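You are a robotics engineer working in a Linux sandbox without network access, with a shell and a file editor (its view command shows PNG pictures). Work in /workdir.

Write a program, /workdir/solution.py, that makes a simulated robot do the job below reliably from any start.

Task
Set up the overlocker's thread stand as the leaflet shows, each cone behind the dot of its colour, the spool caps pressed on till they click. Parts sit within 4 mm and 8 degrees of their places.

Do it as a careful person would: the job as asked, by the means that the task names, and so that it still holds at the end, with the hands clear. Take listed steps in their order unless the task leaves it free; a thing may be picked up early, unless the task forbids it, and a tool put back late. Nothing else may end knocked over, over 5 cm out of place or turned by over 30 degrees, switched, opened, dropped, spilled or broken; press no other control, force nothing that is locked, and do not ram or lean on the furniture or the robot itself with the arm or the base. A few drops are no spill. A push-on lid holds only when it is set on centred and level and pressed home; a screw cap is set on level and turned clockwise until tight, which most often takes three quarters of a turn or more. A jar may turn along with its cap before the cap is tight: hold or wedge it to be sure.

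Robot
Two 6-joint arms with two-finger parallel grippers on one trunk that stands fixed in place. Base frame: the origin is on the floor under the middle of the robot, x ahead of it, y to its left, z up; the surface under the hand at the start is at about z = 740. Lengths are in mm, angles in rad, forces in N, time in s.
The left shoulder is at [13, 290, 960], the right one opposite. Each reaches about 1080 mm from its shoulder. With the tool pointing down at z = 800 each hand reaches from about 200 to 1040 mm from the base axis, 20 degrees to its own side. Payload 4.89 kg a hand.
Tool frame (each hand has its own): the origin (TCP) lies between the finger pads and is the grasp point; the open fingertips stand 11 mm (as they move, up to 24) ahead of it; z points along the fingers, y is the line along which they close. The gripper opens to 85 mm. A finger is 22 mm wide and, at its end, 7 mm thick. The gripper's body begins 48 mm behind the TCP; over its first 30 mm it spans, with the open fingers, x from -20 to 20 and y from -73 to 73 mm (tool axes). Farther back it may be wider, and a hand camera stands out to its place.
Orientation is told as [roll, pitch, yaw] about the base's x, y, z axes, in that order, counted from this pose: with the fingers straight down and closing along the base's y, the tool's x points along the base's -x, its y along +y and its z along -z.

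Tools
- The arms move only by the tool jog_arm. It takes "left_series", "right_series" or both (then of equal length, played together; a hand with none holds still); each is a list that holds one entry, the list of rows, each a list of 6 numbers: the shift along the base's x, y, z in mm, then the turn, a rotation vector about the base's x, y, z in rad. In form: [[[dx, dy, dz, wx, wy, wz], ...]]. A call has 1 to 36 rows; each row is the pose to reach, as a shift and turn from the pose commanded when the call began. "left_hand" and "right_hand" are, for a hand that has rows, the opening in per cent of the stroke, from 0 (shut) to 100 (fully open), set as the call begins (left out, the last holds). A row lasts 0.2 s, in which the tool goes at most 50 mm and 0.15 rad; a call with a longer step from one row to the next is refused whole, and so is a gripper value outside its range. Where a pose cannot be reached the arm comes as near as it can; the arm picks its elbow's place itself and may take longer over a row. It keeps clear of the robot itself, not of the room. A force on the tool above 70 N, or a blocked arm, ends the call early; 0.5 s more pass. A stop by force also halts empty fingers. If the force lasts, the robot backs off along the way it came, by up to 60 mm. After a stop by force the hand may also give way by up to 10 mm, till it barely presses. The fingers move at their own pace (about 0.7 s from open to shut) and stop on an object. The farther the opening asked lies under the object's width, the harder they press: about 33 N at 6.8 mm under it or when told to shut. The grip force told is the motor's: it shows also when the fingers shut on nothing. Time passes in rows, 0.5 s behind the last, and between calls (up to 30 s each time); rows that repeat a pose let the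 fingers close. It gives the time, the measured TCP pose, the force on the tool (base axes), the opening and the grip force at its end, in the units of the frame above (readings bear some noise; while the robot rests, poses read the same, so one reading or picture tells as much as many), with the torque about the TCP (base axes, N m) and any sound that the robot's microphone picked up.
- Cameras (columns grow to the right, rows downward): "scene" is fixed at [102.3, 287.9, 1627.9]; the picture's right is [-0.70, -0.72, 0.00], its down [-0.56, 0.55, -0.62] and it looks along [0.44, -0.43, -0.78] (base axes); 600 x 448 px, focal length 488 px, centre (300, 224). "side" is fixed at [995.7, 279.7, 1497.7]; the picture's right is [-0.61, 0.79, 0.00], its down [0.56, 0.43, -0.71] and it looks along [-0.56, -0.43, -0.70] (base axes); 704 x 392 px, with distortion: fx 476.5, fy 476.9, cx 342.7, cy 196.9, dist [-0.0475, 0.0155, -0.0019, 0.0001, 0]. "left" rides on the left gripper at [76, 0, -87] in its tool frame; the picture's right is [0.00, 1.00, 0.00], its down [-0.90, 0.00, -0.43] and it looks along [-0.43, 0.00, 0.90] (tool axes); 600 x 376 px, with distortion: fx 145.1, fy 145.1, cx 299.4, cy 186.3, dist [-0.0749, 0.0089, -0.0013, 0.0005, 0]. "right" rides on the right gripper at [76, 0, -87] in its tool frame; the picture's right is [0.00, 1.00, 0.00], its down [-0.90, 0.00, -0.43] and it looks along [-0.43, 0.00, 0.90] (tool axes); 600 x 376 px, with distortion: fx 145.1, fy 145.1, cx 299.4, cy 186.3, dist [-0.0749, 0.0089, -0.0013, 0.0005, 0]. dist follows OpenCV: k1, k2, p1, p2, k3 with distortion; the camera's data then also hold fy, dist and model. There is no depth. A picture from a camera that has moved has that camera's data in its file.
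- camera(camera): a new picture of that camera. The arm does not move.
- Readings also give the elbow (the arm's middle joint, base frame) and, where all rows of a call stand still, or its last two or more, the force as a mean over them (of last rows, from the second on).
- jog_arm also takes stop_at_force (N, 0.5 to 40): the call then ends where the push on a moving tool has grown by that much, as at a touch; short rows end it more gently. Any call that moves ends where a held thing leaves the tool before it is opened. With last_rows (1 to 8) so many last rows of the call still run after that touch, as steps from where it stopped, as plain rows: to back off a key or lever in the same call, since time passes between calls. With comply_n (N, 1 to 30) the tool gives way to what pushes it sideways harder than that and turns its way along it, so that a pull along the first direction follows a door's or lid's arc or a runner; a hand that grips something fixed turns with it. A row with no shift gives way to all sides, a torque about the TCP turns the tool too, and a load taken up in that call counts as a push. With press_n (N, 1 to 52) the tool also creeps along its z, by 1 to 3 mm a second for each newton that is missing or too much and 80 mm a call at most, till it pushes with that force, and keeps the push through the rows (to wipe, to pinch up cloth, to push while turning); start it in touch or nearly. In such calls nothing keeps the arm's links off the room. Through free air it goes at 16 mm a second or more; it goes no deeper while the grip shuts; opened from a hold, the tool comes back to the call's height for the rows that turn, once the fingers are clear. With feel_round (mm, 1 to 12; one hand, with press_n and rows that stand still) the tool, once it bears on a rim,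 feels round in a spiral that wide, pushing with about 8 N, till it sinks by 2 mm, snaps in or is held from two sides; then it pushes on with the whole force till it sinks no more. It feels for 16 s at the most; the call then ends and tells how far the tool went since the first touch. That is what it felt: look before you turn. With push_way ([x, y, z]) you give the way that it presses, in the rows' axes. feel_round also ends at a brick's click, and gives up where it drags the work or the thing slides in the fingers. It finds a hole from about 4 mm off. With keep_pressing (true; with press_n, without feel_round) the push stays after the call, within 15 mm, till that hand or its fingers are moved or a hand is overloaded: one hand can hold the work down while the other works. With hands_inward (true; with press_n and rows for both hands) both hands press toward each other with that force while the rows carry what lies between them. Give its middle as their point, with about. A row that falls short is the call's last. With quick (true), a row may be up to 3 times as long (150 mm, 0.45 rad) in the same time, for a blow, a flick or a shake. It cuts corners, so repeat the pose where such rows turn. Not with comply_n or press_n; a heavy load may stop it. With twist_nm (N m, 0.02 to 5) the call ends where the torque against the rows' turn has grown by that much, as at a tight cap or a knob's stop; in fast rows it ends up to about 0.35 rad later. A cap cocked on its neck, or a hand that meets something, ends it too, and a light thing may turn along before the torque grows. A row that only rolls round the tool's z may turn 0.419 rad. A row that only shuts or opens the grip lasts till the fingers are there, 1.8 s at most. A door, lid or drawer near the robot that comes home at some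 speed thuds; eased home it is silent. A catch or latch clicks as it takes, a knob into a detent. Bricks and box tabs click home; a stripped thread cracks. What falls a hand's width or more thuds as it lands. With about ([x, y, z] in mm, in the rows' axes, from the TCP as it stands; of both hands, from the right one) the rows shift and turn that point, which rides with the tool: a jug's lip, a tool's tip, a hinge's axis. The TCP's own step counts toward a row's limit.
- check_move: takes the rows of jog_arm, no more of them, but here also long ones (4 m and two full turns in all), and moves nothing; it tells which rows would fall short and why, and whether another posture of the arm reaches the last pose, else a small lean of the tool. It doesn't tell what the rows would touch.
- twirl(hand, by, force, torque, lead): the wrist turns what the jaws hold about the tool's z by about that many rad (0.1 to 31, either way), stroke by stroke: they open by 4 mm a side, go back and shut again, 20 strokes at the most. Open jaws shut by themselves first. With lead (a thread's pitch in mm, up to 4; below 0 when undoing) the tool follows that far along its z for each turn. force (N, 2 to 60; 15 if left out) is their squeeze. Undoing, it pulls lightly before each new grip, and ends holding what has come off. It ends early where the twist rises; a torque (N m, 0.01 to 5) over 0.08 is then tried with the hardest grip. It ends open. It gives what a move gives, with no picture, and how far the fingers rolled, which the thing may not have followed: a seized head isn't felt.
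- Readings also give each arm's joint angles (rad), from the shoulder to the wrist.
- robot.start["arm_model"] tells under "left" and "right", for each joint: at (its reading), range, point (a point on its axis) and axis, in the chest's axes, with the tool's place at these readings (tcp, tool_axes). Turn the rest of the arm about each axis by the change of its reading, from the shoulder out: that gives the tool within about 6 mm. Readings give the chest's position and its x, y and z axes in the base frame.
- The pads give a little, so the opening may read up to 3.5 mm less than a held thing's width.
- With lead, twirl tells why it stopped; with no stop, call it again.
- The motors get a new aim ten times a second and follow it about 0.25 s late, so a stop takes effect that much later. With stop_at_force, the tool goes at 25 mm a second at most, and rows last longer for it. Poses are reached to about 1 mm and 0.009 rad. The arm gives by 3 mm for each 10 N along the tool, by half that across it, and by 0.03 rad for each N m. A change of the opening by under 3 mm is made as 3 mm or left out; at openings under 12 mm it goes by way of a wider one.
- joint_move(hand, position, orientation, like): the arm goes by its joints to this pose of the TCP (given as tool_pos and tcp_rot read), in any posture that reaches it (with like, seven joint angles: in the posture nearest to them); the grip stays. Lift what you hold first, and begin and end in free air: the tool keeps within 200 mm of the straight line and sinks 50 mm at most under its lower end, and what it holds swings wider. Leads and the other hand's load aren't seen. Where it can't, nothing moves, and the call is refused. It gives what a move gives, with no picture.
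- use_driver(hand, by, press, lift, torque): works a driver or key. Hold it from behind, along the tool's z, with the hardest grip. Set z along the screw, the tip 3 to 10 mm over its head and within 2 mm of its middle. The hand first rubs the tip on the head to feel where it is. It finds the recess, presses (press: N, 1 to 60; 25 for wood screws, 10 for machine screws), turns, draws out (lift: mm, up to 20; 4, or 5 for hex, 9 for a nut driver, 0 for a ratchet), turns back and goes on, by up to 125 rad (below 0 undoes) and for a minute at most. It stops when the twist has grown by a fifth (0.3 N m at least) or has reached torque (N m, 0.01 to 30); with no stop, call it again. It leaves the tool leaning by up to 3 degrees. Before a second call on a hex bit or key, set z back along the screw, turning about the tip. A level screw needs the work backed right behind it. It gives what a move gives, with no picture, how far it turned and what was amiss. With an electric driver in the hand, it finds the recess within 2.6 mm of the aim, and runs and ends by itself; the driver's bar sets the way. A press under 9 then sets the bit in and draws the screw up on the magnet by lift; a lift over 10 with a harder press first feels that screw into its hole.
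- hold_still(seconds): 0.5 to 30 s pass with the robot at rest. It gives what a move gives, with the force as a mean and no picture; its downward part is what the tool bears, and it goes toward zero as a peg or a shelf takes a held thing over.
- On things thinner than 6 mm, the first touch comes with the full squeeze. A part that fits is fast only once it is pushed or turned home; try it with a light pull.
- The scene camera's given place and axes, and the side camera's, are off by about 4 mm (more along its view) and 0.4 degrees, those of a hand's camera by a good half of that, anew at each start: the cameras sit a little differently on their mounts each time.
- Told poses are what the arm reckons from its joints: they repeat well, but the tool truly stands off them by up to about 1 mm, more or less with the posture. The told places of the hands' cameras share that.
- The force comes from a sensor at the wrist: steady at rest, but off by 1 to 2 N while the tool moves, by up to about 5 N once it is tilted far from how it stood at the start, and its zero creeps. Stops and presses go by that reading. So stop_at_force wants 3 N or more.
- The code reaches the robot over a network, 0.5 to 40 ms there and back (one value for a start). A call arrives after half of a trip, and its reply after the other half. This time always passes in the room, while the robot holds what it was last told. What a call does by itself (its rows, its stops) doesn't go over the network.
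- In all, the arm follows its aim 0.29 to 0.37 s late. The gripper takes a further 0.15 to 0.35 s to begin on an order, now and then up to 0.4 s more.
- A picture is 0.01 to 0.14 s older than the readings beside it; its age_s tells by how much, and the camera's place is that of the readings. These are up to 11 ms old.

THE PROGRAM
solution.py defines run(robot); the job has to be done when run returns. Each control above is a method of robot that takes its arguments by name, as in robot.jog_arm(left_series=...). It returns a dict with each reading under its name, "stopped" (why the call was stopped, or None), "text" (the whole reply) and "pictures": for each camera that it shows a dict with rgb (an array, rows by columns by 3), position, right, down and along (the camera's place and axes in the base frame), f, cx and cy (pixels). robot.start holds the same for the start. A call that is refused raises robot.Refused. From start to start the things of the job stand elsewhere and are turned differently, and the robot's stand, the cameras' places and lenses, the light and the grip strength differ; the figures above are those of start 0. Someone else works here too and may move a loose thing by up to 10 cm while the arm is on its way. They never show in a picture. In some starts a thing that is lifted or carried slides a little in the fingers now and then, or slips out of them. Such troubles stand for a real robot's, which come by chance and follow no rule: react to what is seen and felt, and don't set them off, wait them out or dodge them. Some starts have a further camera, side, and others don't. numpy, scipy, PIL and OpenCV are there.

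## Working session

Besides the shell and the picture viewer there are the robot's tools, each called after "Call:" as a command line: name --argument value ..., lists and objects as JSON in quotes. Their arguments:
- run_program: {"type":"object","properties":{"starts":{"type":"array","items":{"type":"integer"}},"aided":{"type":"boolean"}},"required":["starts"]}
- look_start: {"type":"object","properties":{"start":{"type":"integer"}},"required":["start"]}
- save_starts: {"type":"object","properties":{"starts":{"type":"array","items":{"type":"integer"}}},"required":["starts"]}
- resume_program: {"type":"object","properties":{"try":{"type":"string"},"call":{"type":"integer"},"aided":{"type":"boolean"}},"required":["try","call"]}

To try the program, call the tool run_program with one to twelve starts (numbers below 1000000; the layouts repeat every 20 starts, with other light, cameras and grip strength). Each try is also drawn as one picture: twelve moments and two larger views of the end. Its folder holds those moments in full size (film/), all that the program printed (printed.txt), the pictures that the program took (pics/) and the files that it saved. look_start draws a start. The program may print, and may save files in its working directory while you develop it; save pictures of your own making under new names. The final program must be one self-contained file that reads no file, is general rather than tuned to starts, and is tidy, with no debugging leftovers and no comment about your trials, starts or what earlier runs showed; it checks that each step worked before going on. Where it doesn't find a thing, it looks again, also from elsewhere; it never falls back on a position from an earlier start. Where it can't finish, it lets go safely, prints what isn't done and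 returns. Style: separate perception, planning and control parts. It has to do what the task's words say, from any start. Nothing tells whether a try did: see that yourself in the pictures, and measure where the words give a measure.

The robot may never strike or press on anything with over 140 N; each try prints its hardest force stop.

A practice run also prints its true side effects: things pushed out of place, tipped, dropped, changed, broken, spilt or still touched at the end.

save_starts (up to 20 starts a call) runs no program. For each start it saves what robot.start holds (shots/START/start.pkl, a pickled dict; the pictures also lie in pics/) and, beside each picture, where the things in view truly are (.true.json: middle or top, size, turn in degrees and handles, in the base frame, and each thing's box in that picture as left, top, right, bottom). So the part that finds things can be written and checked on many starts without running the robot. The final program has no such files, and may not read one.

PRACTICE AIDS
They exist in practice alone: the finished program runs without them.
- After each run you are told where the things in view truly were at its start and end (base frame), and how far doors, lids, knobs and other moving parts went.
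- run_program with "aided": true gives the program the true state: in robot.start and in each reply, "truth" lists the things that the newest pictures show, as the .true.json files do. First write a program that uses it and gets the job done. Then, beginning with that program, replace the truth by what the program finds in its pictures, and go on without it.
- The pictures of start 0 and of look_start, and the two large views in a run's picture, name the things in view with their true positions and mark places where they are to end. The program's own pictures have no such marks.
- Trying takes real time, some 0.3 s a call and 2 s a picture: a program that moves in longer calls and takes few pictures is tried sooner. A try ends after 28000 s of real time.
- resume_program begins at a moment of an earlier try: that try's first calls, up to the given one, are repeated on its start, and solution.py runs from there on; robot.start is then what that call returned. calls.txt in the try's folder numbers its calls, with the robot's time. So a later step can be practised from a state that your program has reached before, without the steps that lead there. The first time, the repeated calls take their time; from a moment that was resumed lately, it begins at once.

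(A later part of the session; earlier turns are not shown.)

```bash
cd /workdir; grep -v "   jog\|   pic" runs/011_start0/log.txt | cut -c1-260 | head -150
```

```text
5.0 look_for_base [] -> base@[ 544.7 -140.9  759.3] ax[  0   0 100] s0.67 (err [-0.3 -0.9 -1.7] tilt 0) cpu1.1
26.1   stock rack@[595.4 134.  755.5] ax[  0   0 100] s0.64
26.1   stock blue cone@[395.5 159.  780.5] ax[  0   0 100] s0.69 (err [ 0.5 -1.  -1.5] tilt 0)
26.1   stock red cone@[495.6  59.1 781. ] ax[  0   0 100] s0.73 (err [ 0.6 -0.9 -1. ] tilt 0)
26.1   stock green cone@[485.5 149.  780.3] ax[  0   0 100] s0.68 (err [ 0.5 -1.  -1.7] tilt 0)
26.1   stock yellow cone@[395.6  69.  781.2] ax[  0   0 100] s0.77 (err [ 0.6 -1.  -0.8] tilt 0)
26.1   stock thread guide@[ 420.3 -140.1  758.1] ax[  0   0 100] s0.59 (err [ 0.3 -0.1 -1. ] tilt 0)
26.1   stock mast@[595.6  43.9 822.1] ax[  0   0 100] s0.57 (err [ 0.6 -1.1 -1.9] tilt 0)
26.1   stock spindle@[595.6  89.  795.2] ax[  0   0 100] s0.42 (err [ 0.6 -1.  -1.8] tilt 0)
26.1   stock spindle@[595.7 133.9 794.6] ax[  0   0 100] s0.44 (err [ 0.7 -1.1 -2.4] tilt 0)
26.1   stock spindle@[595.1 178.7 794.8] ax[  0   0 100] s0.48 (err [ 0.1 -1.3 -2.2] tilt 0)
26.1   stock spindle@[595.4 223.5 794.9] ax[  0   0 100] s0.50 (err [ 0.4 -1.5 -2.1] tilt 0)
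26.1   stock cone holder@[ 441.5 -373.9  760.4] ax[  9  -3 100] s0.68 (err [-0.5  0.1 -1.6] tilt 0)
26.1   stock cone holder@[ 447.4 -507.9  760.9] ax[  0   0 100] s0.65 (err [-2.6  0.1 -1.1] tilt 0)
26.1   stock cone holder@[ 335.7 -416.3  760.7] ax[  0   0 100] s0.52 (err [-2.3  0.7 -1.3] tilt 0)
26.1   stock cone holder@[ 636.8 -491.7  760. ] ax[  0   0 100] s0.50 (err [ 0.8 -1.7 -2. ] tilt 0)
26.1   stock spool cap@[ 550.4 -400.3  757.5] ax[  0   0 100] s0.56 (err [  0.4 -60.3  -2.5] tilt 0)
26.1   stock spool cap@[ 550.4 -340.7  757.7] ax[  0   0 100] s0.55 (err [ 0.4 -0.7 -2.3] tilt 0)
26.1   stock spool cap@[ 610.6 -360.9  754.5] ax[-1 17 99] s0.54 (err [ 60.6 -20.9  -5.5] tilt 0)
26.1   stock spool cap@[ 610.4 -421.1  757.1] ax[  0   0 100] s0.53 (err [ 60.4 -81.1  -2.9] tilt 0)
62.7 calibrate [base@[ 544.7 -140.9  759.3] ax[  0   0 100] s0.67 (err [-0.3 -0.9 -1.7] tilt 0), [View, View, View, View]] -> [base@[ 544.6 -140.   760.3] ax[  0   0 100] s0.86 (err [-0.4 -0.  -0.7] tilt 0), P[ 0.2  1.6 -0.2] z[  0   0 100] y[  0 100   0]] cpu
83.7 calibrate [base@[ 544.6 -140.   760.3] ax[  0   0 100] s0.86 (err [-0.4 -0.  -0.7] tilt 0), [View, View, View, View]] -> [base@[ 545.3 -139.4  761.9] ax[  0   0 100] s0.88 (err [0.3 0.6 0.9] tilt 0), P[ 0.9  0.8 -2.5] z[  0   0 100] y[  0 100   0]] cpu0.1
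83.7 read_dots  -> [blue, red, green, yellow] cpu0.0
83.7   stock rack@[595.6 135.4 757.6] ax[  0   0 100] s0.61
83.7   stock blue cone@[395.5 160.6 783. ] ax[  0   0 100] s0.68 (err [0.5 0.6 1. ] tilt 0)
83.7   stock red cone@[495.8  60.4 782.4] ax[  0   0 100] s0.71 (err [0.8 0.4 0.4] tilt 0)
83.7   stock green cone@[485.5 150.6 783. ] ax[  0   0 100] s0.66 (err [0.5 0.6 1. ] tilt 0)
83.7   stock yellow cone@[395.6  70.4 782.8] ax[  0   0 100] s0.77 (err [0.6 0.4 0.8] tilt 0)
83.7   stock thread guide@[ 420.9 -139.4  758.3] ax[  0   0 100] s0.61 (err [ 0.9  0.6 -0.7] tilt 0)
83.7   stock mast@[596.   45.1 824.4] ax[  0   0 100] s0.55 (err [1.  0.1 0.4] tilt 0)
83.7   stock spindle@[596.1  89.9 797.1] ax[  0   0 100] s0.38 (err [ 1.1 -0.1  0.1] tilt 0)
83.7   stock spindle@[595.9 135.4 796.5] ax[  0   0 100] s0.46 (err [ 0.9  0.4 -0.5] tilt 0)
83.7   stock spindle@[595.6 180.6 797. ] ax[  0   0 100] s0.44 (err [ 0.6  0.6 -0. ] tilt 0)
83.7   stock spindle@[595.4 225.3 797.2] ax[  0   0 100] s0.46 (err [0.4 0.3 0.2] tilt 0)
83.7   stock cone holder@[ 442.3 -373.   761.5] ax[  0   0 100] s0.74 (err [ 0.3  1.  -0.5] tilt 0)
83.7   stock cone holder@[ 449.3 -507.   762.2] ax[  0   0 100] s0.70 (err [-0.7  1.   0.2] tilt 0)
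83.7   stock cone holder@[ 338.6 -415.5  762.4] ax[  0   0 100] s0.65 (err [0.6 1.5 0.4] tilt 0)
83.7   stock cone holder@[ 637.1 -490.7  760.9] ax[  0   0 100] s0.56 (err [ 1.1 -0.7 -1.1] tilt 0)
83.7   stock spool cap@[ 550.6 -399.2  759. ] ax[  0   0 100] s0.58 (err [  0.6 -59.2  -1. ] tilt 0)
83.7   stock spool cap@[ 551.  -339.9  755.1] ax[ 4 20 98] s0.57 (err [ 1.   0.1 -4.9] tilt 0)
83.7   stock spool cap@[ 610.8 -419.9  755.8] ax[-1 15 99] s0.56 (err [ 60.8 -79.9  -4.2] tilt 0)
83.7   stock spool cap@[ 611.  -359.9  755.7] ax[-1 17 99] s0.55 (err [ 61.  -19.9  -4.3] tilt 0)
106.6 measure [spindle@[594.5 225.6 797.1] ax[  0   0 100] s0.91 (err [-0.5  0.6  0.1] tilt 0), [View], 4] -> True cpu0.0
106.6 plan  -> Plan lean 0.00 above True spot None cpu0.1
108.5 measure [spindle@[594.6 225.6 796.6] ax[  0   0 100] s0.80 (err [-0.4  0.6 -0.4] tilt 0), [View, View], 1.50] -> True cpu0.0
111.7 measure [spindle@[594.9 225.3 796.1] ax[  0   1 100] s0.77 (err [-0.1  0.3 -0.9] tilt 0), [View, View, View], 1.50] -> True cpu0.1
114.5 pick [spindle@[594.9 225.3 796.1] ax[  0   1 100] s0.77 (err [  0.9   0.3 -32.9] tilt 0), Plan lean 0.00 above True spot None, View] -> None cpu0.2
119.9 measure_load [View, spindle@[ 537.3 -235.2  844.3] ax[  0   0 100] s0.00 (err [ 0.3  0.8 -0.7] tilt 0)] -> spindle@[ 537.3 -235.2  845.3] ax[  0   1 100] s0.39 (err [0.3 0.8 0.3] tilt 0) cpu0.0
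119.9 follow_base True base@[ 545.3 -139.3  762. ] ax[  0   0 100] s0.91 (err [0.3 0.7 1. ] tilt 0)
124.7 slide_home [spindle at -96 mm along the base, 756.17] -> True cpu0.0
124.7   short -1.1 spindle@[ 537.7 -235.5  803.1] ax[  0   0 100] s0.00 (err [0.7 0.5 0.1] tilt 1)
127.4 check_seated [spindle at -96 mm along the base] -> True cpu0.1
127.4 attempt [spindle at -96 mm along the base] -> True cpu0.6
131.6 measure [spindle@[594.9 180.9 796.8] ax[  0   0 100] s0.93 (err [-0.1  0.9 -0.2] tilt 0), [View], 4] -> True cpu0.0
131.6 plan  -> Plan lean 0.00 above True spot None cpu0.1
133.4 measure [spindle@[594.8 180.8 796.5] ax[  0   0 100] s0.82 (err [-0.2  0.8 -0.5] tilt 0), [View, View], 1.50] -> True cpu0.0
136.6 measure [spindle@[594.8 180.7 796.4] ax[ -1   0 100] s0.78 (err [-0.2  0.7 -0.6] tilt 0), [View, View, View], 1.50] -> True cpu0.1
139.6 pick [spindle@[594.8 180.7 796.4] ax[ -1   0 100] s0.78 (err [  0.8   0.7 -32.6] tilt 0), Plan lean 0.00 above True spot None, View] -> None cpu0.2
144.1 measure_load [View, spindle@[ 538.4 -171.   844.4] ax[  0   0 100] s0.00 (err [ 0.4  1.  -0.6] tilt 0)] -> spindle@[ 538.4 -171.1  844.7] ax[  0   0 100] s0.43 (err [ 0.4  0.9 -0.3] tilt 0) cpu0.0
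144.1 follow_base True base@[ 545.3 -139.4  761.9] ax[  0   0 100] s0.90 (err [0.3 0.6 0.9] tilt 0)
147.6 slide_home [spindle at -32 mm along the base, 755.93] -> True cpu0.0
147.6   short -1.8 spindle@[ 537.  -171.4  802.1] ax[  0   0 100] s0.00 (err [-0.   0.6 -0.9] tilt 0)
150.5 check_seated [spindle at -32 mm along the base] -> True cpu0.1
150.5 attempt [spindle at -32 mm along the base] -> True cpu0.6
153.4 measure [spindle@[594.7 135.6 796.5] ax[  0   0 100] s0.93 (err [-0.3  0.6 -0.5] tilt 0), [View], 4] -> True cpu0.0
153.4 plan  -> Plan lean 0.00 above True spot None cpu0.1
155.3 measure [spindle@[595.  135.5 796.1] ax[  0   0 100] s0.82 (err [-0.   0.5 -0.9] tilt 0), [View, View], 1.50] -> True cpu0.0
159.7 measure [spindle@[594.9 135.4 796.1] ax[  0   0 100] s0.79 (err [-0.1  0.4 -0.9] tilt 0), [View, View, View], 1.50] -> True cpu0.1
162.9 pick [spindle@[594.9 135.4 796.1] ax[  0   0 100] s0.79 (err [ -0.1   0.4 -33.9] tilt 0), Plan lean 0.00 above True spot None, View] -> None cpu0.2
166.6 measure_load [View, spindle@[ 537.9 -107.6  843.1] ax[  0   1 100] s0.00 (err [ 0.9  0.4 -0.9] tilt 0)] -> spindle@[ 537.8 -107.6  843.4] ax[  0   1 100] s0.37 (err [ 0.8  0.4 -0.6] tilt 0) cpu0.0
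166.6 follow_base True base@[ 545.2 -139.4  761.9] ax[  0   0 100] s0.89 (err [0.2 0.6 0.9] tilt 0)
170.1 slide_home [spindle at +32 mm along the base, 755.83] -> True cpu0.0
170.1   short -1.3 spindle@[ 536.9 -107.5  802.5] ax[  0   0 100] s0.00 (err [-0.1  0.5 -0.5] tilt 0)
172.8 check_seated [spindle at +32 mm along the base] -> True cpu0.1
172.8 attempt [spindle at +32 mm along the base] -> True cpu0.6
175.0 measure [spindle@[594.7  90.7 797. ] ax[  0   0 100] s0.92 (err [-0.3  0.7  0. ] tilt 0), [View], 4] -> True cpu0.0
175.0 plan  -> Plan lean 0.00 above True spot None cpu0.1
177.4 measure [spindle@[594.9  90.7 796.6] ax[  0   0 100] s0.79 (err [-0.1  0.7 -0.4] tilt 0), [View, View], 1.50] -> True cpu0.0
180.6 measure [spindle@[594.8  90.4 796.4] ax[  0   1 100] s0.70 (err [-0.2  0.4 -0.6] tilt 0), [View, View, View], 1.50] -> True cpu0.1
183.6 pick [spindle@[594.8  90.4 796.4] ax[  0   1 100] s0.70 (err [ -0.2   0.4 -32.6] tilt 0), Plan lean 0.00 above True spot None, View] -> None cpu0.2
186.8 measure_load [View, spindle@[536.9 -44.1 843.5] ax[  0   0 100] s0.00 (err [-0.1 -0.1 -0.5] tilt 0)] -> spindle@[536.9 -43.9 844. ] ax[  0   0 100] s0.36 (err [-0.1  0.1  0. ] tilt 0) cpu0.0
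186.8 follow_base True base@[ 545.1 -139.5  762. ] ax[  0   0 100] s0.74 (err [0.1 0.5 1. ] tilt 0)
191.5 slide_home [spindle at +96 mm along the base, 755.75] -> True cpu0.0
191.5   short -0.6 spindle@[537.1 -43.7 803.1] ax[  0   0 100] s0.00 (err [0.1 0.3 0.1] tilt 0)
194.2 check_seated [spindle at +96 mm along the base] -> True cpu0.1
194.2 attempt [spindle at +96 mm along the base] -> True cpu0.5
202.1 measure [cone holder@[ 449.6 -507.5  762.8] ax[  0   0 100] s0.86 (err [-0.4  0.5  0.8] tilt 0), [View], 4] -> True cpu0.0
202.1 plan  -> Plan lean 0.00 above True spot None cpu0.1
204.5 measure [cone holder@[ 449.6 -507.5  762.8] ax[  0   0 100] s0.86 (err [-60.4 -32.5   0.8] tilt 0), [View, View], 1.50] -> False cpu0.0
204.5   ! pick the cone holder has moved
204.5   ! attempt the cone holder has moved
209.4 measure [cone holder@[ 449.6 -507.5  762.8] ax[  0   0 100] s0.86 (err [-60.4 -32.5   0.8] tilt 0), [View], 4] -> False cpu0.0
217.5 follow_base True base@[ 546.5 -141.1  762.4] ax[  0   0 100] s0.74 (err [ 1.5 -1.1  1.4] tilt 0)
217.5 find_stray  -> cone holder@[ 509.8 -475.2  763. ] ax[  0   0 100] s0.73 (err [-0.2 -0.2  1. ] tilt 0) cpu1.6
217.5 hunt [cone holder, [ 449.6 -507.5  762.8]] -> cone holder@[ 509.8 -475.2  763. ] ax[  0   0 100] s0.73 (err [-0.2 -0.2  1. ] tilt 0) cpu2.0
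223.2 measure [cone holder@[ 509.6 -474.6  762.7] ax[  0   0 100] s0.77 (err [-0.4  0.4  0.7] tilt 0), [View], 4] -> True cpu0.0
223.2 plan  -> Plan lean 0.00 above True spot None cpu0.1
225.7 measure [cone holder@[ 509.9 -474.6  762.6] ax[  0   0 100] s0.71 (err [-0.1  0.4  0.6] tilt 0), [View, View], 1.50] -> True cpu0.1
228.0 measure [cone holder@[ 510.  -474.7  762.1] ax[  0   0 100] s0.67 (err [0.  0.3 0.1] tilt 0), [View, View, View], 1.50] -> True cpu0.1
230.9 pick [cone holder@[ 510.  -474.7  762.1] ax[  0   0 100] s0.67 (err [  1.    0.3 -15.9] tilt 0), Plan lean 0.00 above True spot None, View] -> None cpu0.3
237.4 measure_load [View, cone holder@[539.4 -44.5 887.2] ax[  0  -1 100] s0.00 (err [-0.6  0.5 -0.8] tilt 0)] -> cone holder@[539.5 -44.4 885.8] ax[  0  -1 100] s0.45 (err [-0.5  0.6 -2.2] tilt 0) cpu0.0
237.4 follow_base True base@[ 544.6 -140.   762.1] ax[  0   0 100] s0.85 (err [-0.4 -0.   1.1] tilt 0)
245.9 slide_home [cone holder at +96 mm along the base, 774.05] -> True cpu0.0
245.9   short -2.8 cone holder@[537.  -44.  784.2] ax[  0   0 100] s0.00 (err [-0.   0.  -1.8] tilt 0)
248.8 check_seated [cone holder at +96 mm along the base] -> True cpu0.1
248.8 attempt [cone holder at +96 mm along the base] -> True cpu2.8
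253.2 measure [cone holder@[ 635.7 -490.   762.7] ax[  0   0 100] s0.82 (err [-0.3 -0.   0.7] tilt 0), [View], 4] -> True cpu0.0
253.2 plan  -> Plan lean 0.00 above True spot None cpu0.1
256.3 measure [cone holder@[ 635.7 -490.1  762.4] ax[  0   0 100] s0.68 (err [-0.3 -0.1  0.4] tilt 0), [View, View], 1.50] -> True cpu0.1
258.8 measure [cone holder@[ 635.7 -490.1  761.9] ax[  0   0 100] s0.67 (err [-0.3 -0.1 -0.1] tilt 0), [View, View, View], 1.50] -> True cpu0.1
261.7 pick [cone holder@[ 635.7 -490.1  761.9] ax[  0   0 100] s0.67 (err [ -0.3  -0.1 -17.1] tilt 0), Plan lean 0.00 above True spot None, View] -> None cpu0.3
266.8 measure_load [View, cone holder@[ 536.5 -107.8  887.3] ax[  0   0 100] s0.00 (err [-0.5  0.2 -0.7] tilt 0)] -> cone holder@[ 536.5 -107.7  886.8] ax[  0   0 100] s0.47 (err [-0.5  0.3 -1.2] tilt 0) cpu0.0
266.8 follow_base True base@[ 545.  -139.7  761.8] ax[  0   0 100] s0.85 (err [-0.   0.3  0.8] tilt 0)
272.7 slide_home [cone holder at +32 mm along the base, 773.82] -> True cpu0.0
272.7   short -1.6 cone holder@[ 537.7 -107.5  785.2] ax[ -1   0 100] s0.00 (err [-0.3 -0.5 -0.8] tilt 0)
275.6 check_seated [cone holder at +32 mm along the base] -> True cpu0.1
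275.6 attempt [cone holder at +32 mm along the base] -> True cpu0.7
279.2 measure [cone holder@[ 337.8 -416.4  762.8] ax[  0   0 100] s0.77 (err [-0.2  0.6  0.8] tilt 0), [View], 4] -> True cpu0.0
279.2 plan  -> Plan lean 0.00 above True spot None cpu0.1
281.9 measure [cone holder@[ 337.8 -416.5  762.4] ax[  0   0 100] s0.71 (err [-0.2  0.5  0.4] tilt 0), [View, View], 1.50] -> True cpu0.1
285.5 measure [cone holder@[ 337.9 -416.5  761.9] ax[  0   0 100] s0.65 (err [-0.1  0.5 -0.1] tilt 0), [View, View, View], 1.50] -> True cpu0.1
288.3 pick [cone holder@[ 337.9 -416.5  761.9] ax[  0   0 100] s0.65 (err [ -0.1   0.5 -16.1] tilt 1), Plan lean 0.00 above True spot None, View] -> None cpu0.3
292.8 measure_load [View, cone holder@[ 536.9 -172.   886.7] ax[  0   0 100] s0.00 (err [-0.1  0.  -1.3] tilt 1)] -> cone holder@[ 536.9 -171.9  886.4] ax[  0   0 100] s0.48 (err [-0.1  0.1 -1.6] tilt 1) cpu0.0
292.8 follow_base True base@[ 545.  -140.3  761.7] ax[  0   0 100] s0.83 (err [ 0.  -0.3  0.7] tilt 0)
298.8 slide_home [cone holder at -32 mm along the base, 773.69] -> True cpu0.0
298.8   short -1.7 cone holder@[ 537.1 -171.8  785. ] ax[  0   0 100] s0.00 (err [-0.9  0.2 -1. ] tilt 0)
301.7 check_seated [cone holder at -32 mm along the base] -> True cpu0.1
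301.7 attempt [cone holder at -32 mm along the base] -> True cpu0.7
304.4 measure [cone holder@[ 441.1 -373.6  762.8] ax[  0   0 100] s0.88 (err [-0.9  0.4  0.8] tilt 0), [View], 4] -> True cpu0.0
304.4 plan  -> Plan lean 0.00 above True spot None cpu0.1
306.9 measure [cone holder@[ 441.5 -373.7  762.4] ax[  0   0 100] s0.79 (err [-0.5  0.3  0.4] tilt 0), [View, View], 1.50] -> True cpu0.1
309.3 measure [cone holder@[ 441.8 -373.8  762.1] ax[  0   0 100] s0.68 (err [-0.2  0.2  0.1] tilt 0), [View, View, View], 1.50] -> True cpu0.1
312.1 pick [cone holder@[ 441.8 -373.8  762.1] ax[  0   0 100] s0.68 (err [ -0.2   0.2 -14.9] tilt 0), Plan lean 0.00 above True spot None, View] -> None cpu0.3
315.4 measure_load [View, cone holder@[ 536.5 -236.2  887.1] ax[  0   0 100] s0.00 (err [-0.5 -0.2  0.1] tilt 0)] -> cone holder@[ 536.5 -236.1  886.3] ax[  0   0 100] s0.42 (err [-0.5 -0.1 -0.7] tilt 0) cpu0.0
315.4 follow_base True base@[ 546.2 -140.7  761.7] ax[  0   0 100] s0.75 (err [ 1.2 -0.7  0.7] tilt 0)
321.4 slide_home [cone holder at -96 mm along the base, 773.68] -> True cpu0.0
321.4   short -1.9 cone holder@[ 537.7 -236.4  784.8] ax[  0   0 100] s0.00 (err [-0.3 -0.4 -1.2] tilt 0)
324.3 check_seated [cone holder at -96 mm along the base] -> True cpu0.1
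324.3 attempt [cone holder at -96 mm along the base] -> True cpu0.7
332.1 measure [blue cone@[394.8 160.6 782.6] ax[  0   0 100] s0.96 (err [-0.2  0.6  0.6] tilt 0), [View], 4] -> True cpu0.0
332.1 plan  -> Plan lean 0.00 above True spot None cpu0.1
334.0 measure [blue cone@[394.8 160.5 782.8] ax[  0   0 100] s0.86 (err [-0.2  0.5  0.8] tilt 0), [View, View], 1.50] -> True cpu0.1
338.0 measure [blue cone@[394.7 160.5 782.8] ax[  0   0 100] s0.80 (err [-0.3  0.5  0.8] tilt 0), [View, View, View], 1.50] -> True cpu0.1
341.5 pick [blue cone@[394.7 160.5 782.8] ax[  0   0 100] s0.80 (err [  0.7   0.5 -14.2] tilt 0), Plan lean 0.00 above True spot None, View] -> None cpu0.3
346.8 measure_load [View, blue cone@[ 537.6 -236.8  906.6] ax[  0   0 100] s0.00 (err [0.6 0.2 3.6] tilt 0)] -> blue cone@[ 537.5 -236.9  903.2] ax[  0   0 100] s0.59 (err [0.5 0.1 0.2] tilt 0) cpu0.0
346.8 follow_base True base@[ 545.3 -139.6  761.7] ax[  0   0 100] s0.89 (err [0.3 0.4 0.7] tilt 0)
352.5 slide_home [blue cone at -96 mm along the base, 777.69] -> True cpu0.0
352.5   short -0.1 blue cone@[ 537.4 -235.7  810.6] ax[  0   0 100] s0.00 (err [0.4 0.3 0.6] tilt 0)
355.2 check_seated [blue cone at -96 mm along the base] -> True cpu0.1
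355.2 attempt [blue cone at -96 mm along the base] -> True cpu0.8
```

View /workdir/runs/011_start0/film.png

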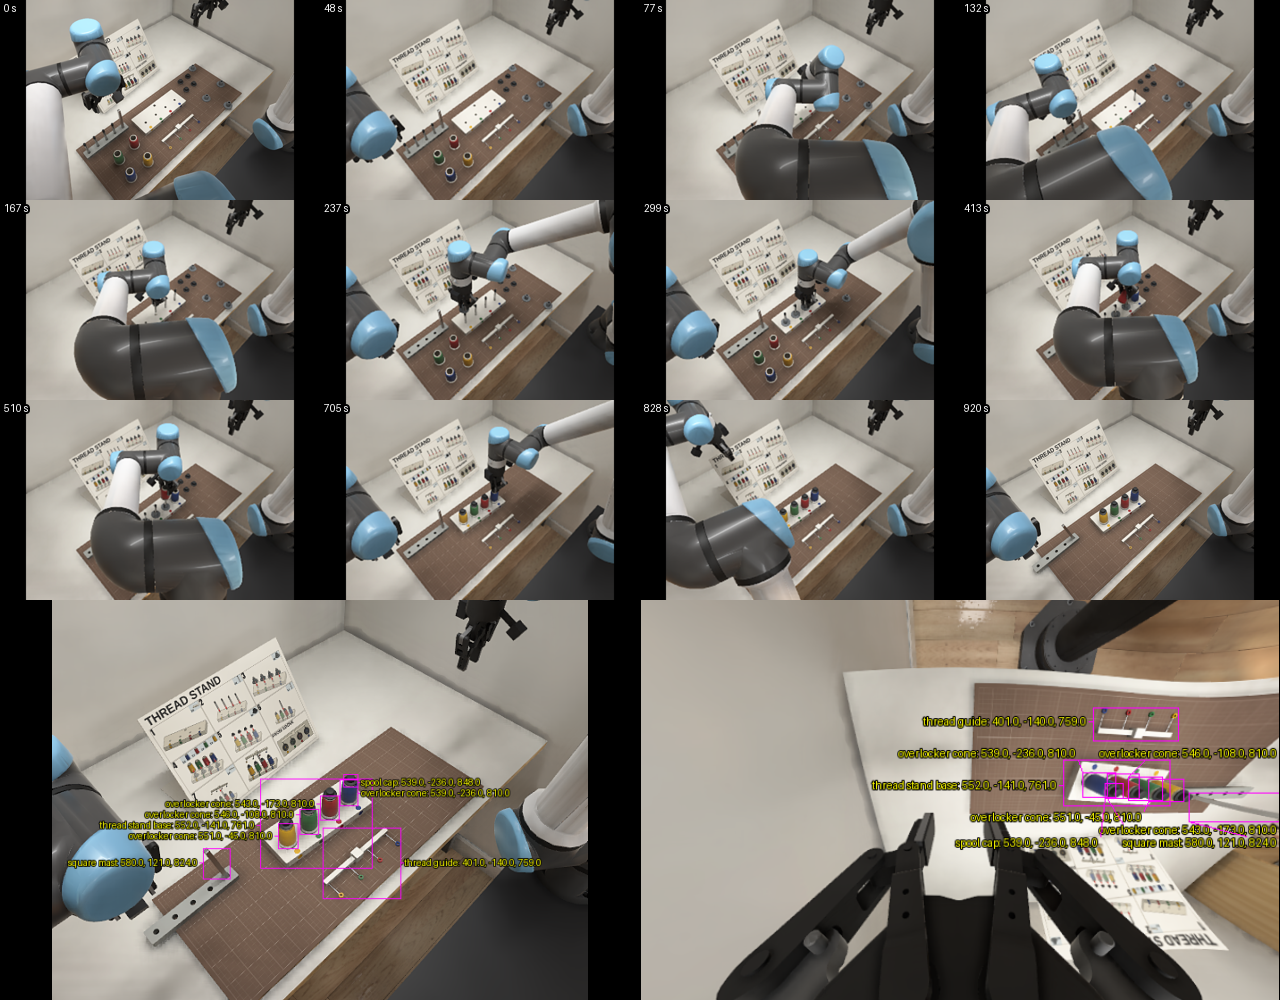

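```bash
cd /workdir; awk '$1>355 && $1<470' runs/011_start0/log.txt | cut -c1-250 | head -90
```

```text
355.2    jog l 3 [537.7, -235.7, 896.4] [0.002, -0.002, -1.572] F [-0.1, 1.3, -0.5] gap 62.5 
355.2    pic 66
355.2 check_seated [blue cone at -96 mm along the base] -> True cpu0.1
355.2 attempt [blue cone at -96 mm along the base] -> True cpu0.8
358.2    jog l 11 [495.5, -15.7, 877.9] [0.002, -0.002, -1.572] F [0.3, 0.8, -0.2] gap 62.5 
358.2    pic 67
358.2 measure [red cone@[494.8  60.6 782.6] ax[  0   0 100] s0.92 (err [-0.2  0.6  0.6] tilt 0), [View], 4] -> True cpu0.0
358.2 plan  -> Plan lean 0.00 above True spot None cpu0.1
360.0    jog l 5 [494.9, 60.8, 854.2] [-0.004, 0.002, -1.573] F [-0.1, 1.0, -0.5] gap 62.5 
360.0    pic 68
360.0 measure [red cone@[494.9  60.4 782.9] ax[  0   0 100] s0.84 (err [-0.1  0.4  0.9] tilt 0), [View, View], 1.50] -> True cpu0.1
362.8    jog l 10 [494.7, 60.8, 806.4] [-0.004, 0.002, -1.573] F [-0.3, 0.6, 0.0] gap 62.5 
362.8    pic 69
362.8 measure [red cone@[494.9  60.3 783.1] ax[  0   0 100] s0.81 (err [-0.1  0.3  1.1] tilt 0), [View, View, View], 1.50] -> True cpu0.1
365.1    jog l 1 [494.7, 60.8, 806.6] [-0.004, 0.002, -1.573] F [-0.4, 0.5, -0.1] gap 40.0 
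366.3    jog l 3 [494.6, 60.7, 821.3] [-0.004, 0.002, -1.573] F [0.2, 0.7, -1.0] gap 40.0 
366.3 pick [red cone@[494.9  60.3 783.1] ax[  0   0 100] s0.81 (err [  0.9   0.3 -13.9] tilt 0), Plan lean 0.00 above True spot None, View] -> None cpu0.3
371.0    jog l 20 [537.2, -171.4, 929.9] [0.002, 0.0, -1.573] F [-0.5, 1.2, -0.4] gap 40.0 
371.0    pic 70
371.0 measure_load [View, red cone@[ 537.2 -171.9  906.6] ax[  0   0 100] s0.00 (err [ 0.2 -1.9  0.6] tilt 34)] -> red cone@[ 537.2 -171.9  906.6] ax[  0   0 100] s0.00 (err [ 0.2 -1.9  0.6] tilt 34) cpu0.0
371.0 follow_base True base@[ 545.4 -139.7  761.7] ax[  0   0 100] s0.78 (err [0.4 0.3 0.7] tilt 0)
372.4    jog l 3 [537.2, -171.0, 916.0] [0.004, 0.007, -1.565] F [0.1, 1.1, -0.2] gap 40.0 
373.5    jog l 19 [537.2, -170.9, 915.3] [0.004, 0.007, -1.565] F [0.6, 0.7, 0.9] gap 40.0 ["stopped in row 3 (left hand): the force on the tool changed by as much as was asked; the commanded pose now lies on the row's line, as far along as the tool 
373.5 slide_home [red cone at -32 mm along the base, 777.68] -> False cpu0.0
373.5   short 81.3 red cone@[ 537.3 -171.3  892. ] ax[  0   0 100] s0.00 (err [ 0.3 -2.3  1. ] tilt 34)
374.5    jog l 2 [537.2, -170.8, 915.6] [0.004, 0.007, -1.565] F [0.3, 0.9, -0.6] gap 40.0 
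375.8    jog l 3 [537.6, -170.9, 930.0] [-0.002, 0.0, -1.574] F [-0.6, 1.0, -0.1] gap 40.0 
375.8    pic 71
375.8 measure_load [View, red cone@[ 537.6 -171.4  906.7] ax[  0   0 100] s0.00 (err [ 0.6 -2.4  0.7] tilt 34)] -> red cone@[ 537.6 -171.4  906.7] ax[  0   0 100] s0.00 (err [ 0.6 -2.4  0.7] tilt 34) cpu0.0
375.8 follow_base True base@[ 545.4 -139.6  761.7] ax[  0   0 100] s0.69 (err [0.4 0.4 0.7] tilt 0)
377.1    jog l 3 [536.9, -171.4, 916.4] [0.005, 0.007, -1.574] F [-0.1, 0.6, -0.6] gap 40.0 
378.2    jog l 19 [537.4, -172.0, 915.2] [0.005, 0.005, -1.574] F [-0.7, 0.5, 1.4] gap 40.0 ["stopped in row 3 (left hand): the force on the tool changed by as much as was asked; the commanded pose now lies on the row's line, as far along as the tool
378.2 slide_home [red cone at -32 mm along the base, 777.69] -> False cpu0.0
378.2   short 81.2 red cone@[ 537.5 -172.4  891.9] ax[ -1   0 100] s0.00 (err [ 0.5 -2.4  0.9] tilt 34)
379.3    jog l 2 [537.2, -171.7, 915.6] [0.004, 0.007, -1.574] F [-0.3, 0.6, -0.4] gap 40.0 
380.5    jog l 3 [537.1, -171.8, 916.3] [-0.001, 0.0, -1.566] F [-0.7, 1.0, -0.3] gap 40.0 
381.8    jog l 3 [536.9, -173.3, 915.9] [0.007, 0.0, -1.572] F [-0.2, 0.6, -1.0] gap 40.0 
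383.0    jog l 3 [537.6, -172.6, 916.0] [0.007, 0.0, -1.572] F [-0.1, 1.3, -0.5] gap 40.0 
384.1    jog l 19 [538.2, -172.9, 915.3] [0.007, 0.0, -1.572] F [-0.4, 1.2, 0.6] gap 40.0 ["stopped in row 3 (left hand): the force on the tool changed by as much as was asked; the commanded pose now lies on the row's line, as far along as the tool g
384.1 slide_home [red cone at -32 mm along the base, 777.69] -> False cpu0.0
384.1   short 81.3 red cone@[ 538.4 -173.4  892. ] ax[ -1   0 100] s0.00 (err [ 0.4 -2.4  1. ] tilt 34)
385.1    jog l 2 [537.4, -172.1, 915.2] [0.007, 0.0, -1.571] F [-0.2, 1.1, -0.2] gap 40.0 
386.4    jog l 3 [537.7, -170.2, 916.5] [-0.005, 0.0, -1.571] F [-0.9, 0.9, -0.5] gap 40.0 
387.6    jog l 3 [536.7, -169.6, 915.7] [0.0, 0.007, -1.571] F [0.6, 1.3, -0.1] gap 40.0 
388.9    jog l 3 [537.5, -169.4, 916.3] [0.007, 0.0, -1.573] F [0.2, 0.7, -0.3] gap 40.0 
390.9    jog l 19 [537.3, -167.9, 893.3] [0.007, 0.005, -1.571] F [-0.4, 3.3, 1.6] gap 40.0 ["stopped in row 7 (left hand): the force on the tool changed by as much as was asked; the commanded pose now lies on the row's line, as far along as the tool
392.8    jog l 22 [539.5, -165.2, 883.8] [0.012, 0.011, -1.57] F [-0.4, 5.2, 1.7] gap 40.0 ["stopped in row 7 (left hand): the force on the tool changed by as much as was asked; the commanded pose now lies on the row's line, as far along as the tool 
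392.8 slide_home [red cone at -32 mm along the base, 777.69] -> False cpu0.0
392.8   short 49.8 red cone@[ 539.8 -165.5  860.5] ax[ -1  -1 100] s0.00 (err [ 0.8 -2.5  0.5] tilt 40)
394.0    jog l 3 [539.1, -166.6, 916.6] [0.012, 0.005, -1.571] F [-0.3, 1.3, -0.5] gap 40.0 
395.2    jog l 3 [538.5, -171.8, 916.1] [0.0, 0.005, -1.571] F [-0.3, 1.3, -1.4] gap 40.0 
397.1    jog l 19 [538.6, -171.4, 894.8] [0.0, 0.009, -1.571] F [0.0, 2.8, 1.1] gap 40.0 ["stopped in row 7 (left hand): the force on the tool changed by as much as was asked; the commanded pose now lies on the row's line, as far along as the tool go
398.9    jog l 22 [539.9, -169.9, 888.2] [0.002, 0.011, -1.571] F [0.9, 5.2, 1.8] gap 40.0 ["stopped in row 6 (left hand): the force on the tool changed by as much as was asked; the commanded pose now lies on the row's line, as far along as the tool 
398.9 slide_home [red cone at -32 mm along the base, 777.69] -> False cpu0.0
398.9   short 54.2 red cone@[ 539.9 -170.2  864.9] ax[  0  -1 100] s0.00 (err [ 0.9 -3.2  0.9] tilt 46)
400.0    jog l 2 [538.7, -172.6, 915.7] [0.002, 0.004, -1.571] F [-0.1, 1.1, -0.7] gap 40.0 
401.2    jog l 3 [535.5, -169.7, 915.4] [0.003, 0.004, -1.571] F [-0.2, 1.1, -0.7] gap 40.0 
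402.5    jog l 3 [535.9, -170.3, 916.1] [-0.004, -0.004, -1.571] F [-0.1, 0.5, -0.5] gap 40.0 
404.5    jog l 19 [536.0, -169.5, 891.0] [-0.003, 0.0, -1.571] F [-1.0, 3.4, 0.9] gap 40.0 ["stopped in row 8 (left hand): the force on the tool changed by as much as was asked; the commanded pose now lies on the row's line, as far along as the tool 
406.1    jog l 21 [536.4, -168.8, 887.1] [0.0, 0.003, -1.569] F [-1.4, 6.2, 1.6] gap 40.0 ["stopped in row 5 (left hand): the force on the tool changed by as much as was asked; the commanded pose now lies on the row's line, as far along as the tool g
406.1 slide_home [red cone at -32 mm along the base, 777.69] -> False cpu0.0
406.1   short 53.1 red cone@[ 536.4 -169.3  863.8] ax[  0   0 100] s0.00 (err [ 0.4 -3.3  0.8] tilt 46)
407.2    jog l 2 [535.5, -170.7, 915.0] [0.002, -0.002, -1.569] F [-0.4, 1.2, -0.4] gap 40.0 
408.4    jog l 3 [539.5, -169.9, 916.1] [0.002, -0.002, -1.569] F [0.1, 0.7, -0.5] gap 40.0 
409.6    jog l 3 [538.6, -170.4, 916.4] [-0.005, 0.005, -1.578] F [-0.8, 1.0, -0.6] gap 39.6 
411.7    jog l 19 [539.1, -170.0, 891.3] [0.0, 0.011, -1.578] F [0.4, 3.1, 1.1] gap 39.6 ["stopped in row 8 (left hand): the force on the tool changed by as much as was asked; the commanded pose now lies on the row's line, as far along as the tool go
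413.5    jog l 21 [539.8, -168.3, 885.8] [-0.002, 0.012, -1.578] F [1.0, 5.5, 2.0] gap 40.0 ["stopped in row 6 (left hand): the force on the tool changed by as much as was asked; the commanded pose now lies on the row's line, as far along as the tool
413.5 slide_home [red cone at -32 mm along the base, 777.69] -> False cpu0.0
413.5   short 51.8 red cone@[ 539.8 -168.6  862.5] ax[  0  -1 100] s0.00 (err [ 0.8 -3.6  0.5] tilt 44)
414.7    jog l 3 [538.2, -170.4, 914.9] [-0.002, 0.007, -1.578] F [0.1, 0.9, -1.3] gap 40.0 
415.9    jog l 3 [535.6, -171.7, 915.9] [0.003, 0.002, -1.569] F [0.0, 1.3, -0.4] gap 40.0 
418.0    jog l 19 [535.6, -170.7, 892.3] [0.003, 0.005, -1.569] F [-0.8, 3.8, 1.2] gap 40.0 ["stopped in row 7 (left hand): the force on the tool changed by as much as was asked; the commanded pose now lies on the row's line, as far along as the tool
419.7    jog l 21 [536.4, -169.6, 887.1] [0.007, 0.014, -1.566] F [-1.2, 6.0, 2.1] gap 40.0 ["stopped in row 6 (left hand): the force on the tool changed by as much as was asked; the commanded pose now lies on the row's line, as far along as the tool
419.7 slide_home [red cone at -32 mm along the base, 777.69] -> False cpu0.0
419.7   short 53.1 red cone@[ 536.6 -169.8  863.8] ax[ -1  -1 100] s0.00 (err [ 0.6 -3.8  0.8] tilt 46)
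420.7    jog l 2 [535.7, -171.9, 915.9] [0.007, 0.002, -1.566] F [-0.5, 0.9, -1.3] gap 40.0 
422.0    jog l 3 [537.7, -170.9, 930.0] [-0.007, 0.002, -1.574] F [-0.1, 1.5, -0.6] gap 40.0 
422.0    pic 72
422.0 measure_load [View, red cone@[ 537.5 -171.4  906.7] ax[  1   0 100] s0.00 (err [ 0.5 -3.4  0.7] tilt 45)] -> red cone@[ 537.5 -171.4  906.7] ax[  1   0 100] s0.00 (err [ 0.5 -3.4  0.7] tilt 45) cpu0.0
422.0 follow_base True base@[ 545.2 -139.8  761.7] ax[  0   0 100] s0.59 (err [0.2 0.2 0.7] tilt 0)
423.3    jog l 3 [536.7, -174.8, 915.9] [0.007, 0.002, -1.574] F [-0.4, 0.7, -0.6] gap 40.0 
425.2    jog l 19 [536.8, -174.3, 895.2] [0.007, 0.003, -1.574] F [-1.0, 1.8, 0.2] gap 40.0 ["stopped in row 7 (left hand): the force on the tool changed by as much as was asked; the commanded pose now lies on the row's line, as far along as the tool
426.9    jog l 22 [536.4, -173.3, 890.6] [0.009, 0.009, -1.573] F [-1.1, 3.3, 2.6] gap 40.0 ["stopped in row 6 (left hand): the force on the tool changed by as much as was asked; the commanded pose now lies on the row's line, as far along as the tool
426.9 slide_home [red cone at -32 mm along the base, 777.69] -> False cpu0.0
426.9   short 56.6 red cone@[ 536.6 -173.6  867.3] ax[ -1  -1 100] s0.00 (err [ 0.6 -3.6  0.3] tilt 53)
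427.9    jog l 2 [536.8, -174.9, 915.1] [0.009, 0.005, -1.575] F [-0.1, 0.6, -1.4] gap 40.0 
429.2    jog l 3 [537.2, -167.5, 915.3] [0.002, -0.002, -1.564] F [-0.5, 1.0, -0.6] gap 40.0 
431.3    jog l 19 [537.5, -167.2, 889.7] [0.004, 0.0, -1.564] F [0.3, 3.0, 1.2] gap 40.0 ["stopped in row 8 (left hand): the force on the tool changed by as much as was asked; the commanded pose now lies on the row's line, as far along as the tool go
433.0    jog l 20 [538.3, -166.3, 885.0] [0.007, 0.005, -1.564] F [0.6, 5.5, 2.8] gap 40.0 ["stopped in row 6 (left hand): the force on the tool changed by as much as was asked; the commanded pose now lies on the row's line, as far along as the tool 
433.0 slide_home [red cone at -32 mm along the base, 777.69] -> False cpu0.0
```

```bash
cd /workdir; awk '$1>560' runs/011_start0/log.txt | grep -v "   jog" | cut -c1-230 | grep -v "plan  ->\|pick \[" | awk '$1<610 || $1>705' | head -90
```

```text
564.1    pic 83
564.1 measure_load [View, yellow cone@[537.1 -44.5 906.5] ax[  0   0 100] s0.00 (err [ 0.1 -0.5  1.5] tilt 10)] -> yellow cone@[537.1 -44.6 908.3] ax[  0   0 100] s0.44 (err [ 0.1 -0.6  3.3] tilt 10) cpu0.0
564.1 follow_base False base@[ 545.1 -140.4  761.7] ax[  0   0 100] s0.75 (err [-6.9 -1.4  0.7] tilt 0)
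568.3    pic 84
568.3 relocate_base [] -> None cpu0.7
573.1    pic 85
573.1 measure_load [View, yellow cone@[549.6 -42.  906.9] ax[  0   0 100] s0.00 (err [ 0.6 -0.   6.9] tilt 10)] -> yellow cone@[549.6 -42.1 903.1] ax[  0  -1 100] s0.47 (err [ 0.6 -0.1  3.1] tilt 10) cpu0.0
573.1 follow_base True base@[ 552.6 -138.4  761.8] ax[  0   0 100] s0.77 (err [0.6 0.6 0.8] tilt 0)
579.1 slide_home [yellow cone at +96 mm along the base, 777.88] -> False cpu0.0
579.1   short 25.3 yellow cone@[551.  -43.  836.2] ax[  0  -1 100] s0.00 (err [-0.  -0.   3.2] tilt 8)
581.6    pic 86
581.6 measure_load [View, yellow cone@[550.6 -41.3 907.7] ax[  0   0 100] s0.00 (err [ 0.6 -0.3  2.7] tilt 7)] -> yellow cone@[550.5 -41.6 907.4] ax[  0   1 100] s0.47 (err [ 0.5 -0.6  2.4] tilt 7) cpu0.0
581.6 follow_base True base@[ 552.3 -138.6  761.9] ax[  0   0 100] s0.64 (err [0.3 0.4 0.9] tilt 0)
587.6 slide_home [yellow cone at +96 mm along the base, 777.92] -> False cpu0.0
587.6   short 24.7 yellow cone@[550.5 -42.8 835.6] ax[  0   0 100] s0.00 (err [ 0.5 -0.8  2.6] tilt 7)
594.4 slide_home [yellow cone at +96 mm along the base, 777.92] -> True cpu0.0
594.4   short 1.7 yellow cone@[549.9 -43.8 812.6] ax[  0   0 100] s0.00 (err [0.9 0.2 2.6] tilt 0)
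597.2    pic 87
597.2 check_seated [yellow cone at +96 mm along the base] -> True cpu0.1
597.2 attempt [yellow cone at +96 mm along the base] -> True cpu1.8
605.1    pic 88
605.1 measure [spool cap@[ 609.  -420.2  756.3] ax[-9 10 99] s0.60 (err [ 59.  -80.2  -3.7] tilt 0), [View], 4] -> True cpu0.0
607.4    pic 89
607.4 measure [spool cap@[ 609.3 -419.9  758.2] ax[-10   7  99] s0.61 (err [ 59.3 -79.9  -1.8] tilt 0), [View, View], 1.50] -> True cpu0.0
609.7    pic 90
609.7 measure [spool cap@[ 609.4 -420.   757.7] ax[-11   5  99] s0.58 (err [ 59.4 -80.   -2.3] tilt 0), [View, View, View], 1.50] -> True cpu0.1
705.5 slide_home [spool cap at -96 mm along the base, 837.25] -> True cpu0.0
705.5   short -2.9 spool cap@[ 539.7 -234.9  845.4] ax[  0  -1 100] s0.00 (err [-0.3  0.1 -2.6] tilt 1)
708.0    pic 107
708.0 check_seated [spool cap at -96 mm along the base] -> True cpu0.1
708.0 attempt [spool cap at -96 mm along the base] -> True cpu0.7
715.6    pic 108
715.6 measure [mast@[596.   45.1 824.4] ax[  0   0 100] s0.55 (err [1.  0.1 0.4] tilt 0), [View], 4] -> False cpu0.0
719.4    pic 109
721.6    pic 110
723.5    pic 111
723.5 follow_base True base@[ 552.8 -138.7  761. ] ax[  0   0 100] s0.82 (err [0.8 0.3 0. ] tilt 0)
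723.5 find_stray  -> mast@[ 431.9 -133.8  779.5] ax[ -2 100  -3] s0.65 (err [-163.1 -178.8  -44.5] tilt 0) cpu3.9
723.5 hunt [mast, [596.   45.1 824.4]] -> mast@[ 431.9 -133.8  779.5] ax[ -2 100  -3] s0.65 (err [-163.1 -178.8  -44.5] tilt 0) cpu4.3
731.3    pic 112
731.3 measure [mast@[ 431.7 -134.8  779.5] ax[  0 100  -3] s0.28 (err [-166.3 -160.8  -43.5] tilt 13), [View], 4] -> False cpu0.0
735.1    pic 113
737.3    pic 114
739.3    pic 115
739.3 follow_base True base@[ 552.5 -140.4  761.4] ax[  0   0 100] s0.77 (err [0.5 0.6 0.4] tilt 0)
739.3 find_stray  -> mast@[570.5  69.  774.6] ax[-10 -98  16] s0.66 (err [-27.5  43.  -48.4] tilt 13) cpu4.3
739.3 hunt [mast, [ 431.7 -134.8  779.5]] -> mast@[570.5  69.  774.6] ax[-10 -98  16] s0.66 (err [-27.5  43.  -48.4] tilt 13) cpu4.6
747.4    pic 116
747.4 measure [mast@[570.5  69.  774.6] ax[-10 -98  16] s0.66 (err [-27.5  43.  -48.4] tilt 13), [View], 4] -> False cpu0.0
751.2    pic 117
753.3    pic 118
755.3    pic 119
755.3 follow_base True base@[ 552.5 -140.5  761. ] ax[  0   0 100] s0.83 (err [0.5 0.5 0. ] tilt 0)
755.3 find_stray  -> mast@[ 427.3 -134.4  778. ] ax[ -1 100  -1] s0.74 (err [-174.7 -157.4  -46. ] tilt 10) cpu3.6
755.3 hunt [mast, [570.5  69.  774.6]] -> mast@[ 427.3 -134.4  778. ] ax[ -1 100  -1] s0.74 (err [-174.7 -157.4  -46. ] tilt 10) cpu3.9
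755.3   ! attempt the mast is not where it was seen
764.6    pic 120
764.6 measure [mast@[ 431.3 -134.6  778. ] ax[  0 100  -1] s0.26 (err [-170.7 -157.6  -46. ] tilt 10), [View], 4] -> False cpu0.0
768.4    pic 121
770.6    pic 122
772.5    pic 123
772.5 follow_base True base@[ 552.6 -140.7  761.4] ax[  0   0 100] s0.76 (err [0.6 0.3 0.4] tilt 0)
772.5 find_stray  -> mast@[571.5  80.6 775.6] ax[  7  98 -17] s0.67 (err [-30.5  57.6 -48.4] tilt 10) cpu4.3
772.5 hunt [mast, [ 431.3 -134.6  778. ]] -> mast@[571.5  80.6 775.6] ax[  7  98 -17] s0.67 (err [-30.5  57.6 -48.4] tilt 10) cpu4.6
780.7    pic 124
780.7 measure [mast@[570.5  80.9 775.4] ax[  8  98 -19] s0.26 (err [-31.5  57.9 -48.6] tilt 10), [View], 4] -> False cpu0.0
784.5    pic 125
786.7    pic 126
788.6    pic 127
788.6 follow_base True base@[ 552.6 -140.4  761.2] ax[  0   0 100] s0.83 (err [0.6 0.6 0.2] tilt 0)
788.6 find_stray  -> mast@[ 427.4 -132.8  778.1] ax[ -1 100  -1] s0.72 (err [-153.6 -257.8  -45.9] tilt 13) cpu3.6
788.6 hunt [mast, [570.5  80.9 775.4]] -> mast@[ 427.4 -132.8  778.1] ax[ -1 100  -1] s0.72 (err [-153.6 -257.8  -45.9] tilt 13) cpu4.0
796.1    pic 128
796.1 measure [mast@[ 431.4 -134.1  778.1] ax[  0 100  -2] s0.27 (err [-148.6 -255.1  -45.9] tilt 10), [View], 4] -> False cpu0.0
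799.9    pic 129
802.1    pic 130
804.0    pic 131
804.0 follow_base True base@[ 552.5 -140.6  761.6] ax[  0   0 100] s0.77 (err [0.5 0.4 0.6] tilt 0)
804.0 find_stray  -> mast@[571.9  57.9 796.8] ax[ 36  75 -55] s0.43 (err [ -8.1 -63.1 -27.2] tilt 10) cpu4.1
812.0    pic 132
814.4    pic 133
817.1    pic 134
817.1 find_stray  -> mast@[795.8  51.2 797.6] ax[-79  24  56] s0.61 (err [215.8 -69.8 -26.4] tilt 10) cpu4.7
817.1 hunt [mast, [ 431.4 -134.1  778.1]] -> mast@[795.8  51.2 797.6] ax[-79  24  56] s0.61 (err [215.8 -69.8 -26.4] tilt 10) cpu9.4
817.1   ! attempt the mast is not where it was seen
827.8    pic 135
827.8 measure [mast@[795.9  50.  797.7] ax[-77  30  57] s0.57 (err [215.9 -71.  -26.3] tilt 10), [View], 4] -> True cpu0.0
833.2    pic 136
833.2 measure [mast@[795.9  50.  797.7] ax[-77  30  57] s0.57 (err [215.9 -71.  -26.3] tilt 10), [View, View], 1.50] -> False cpu0.0
833.2   ! pick the mast has moved
```

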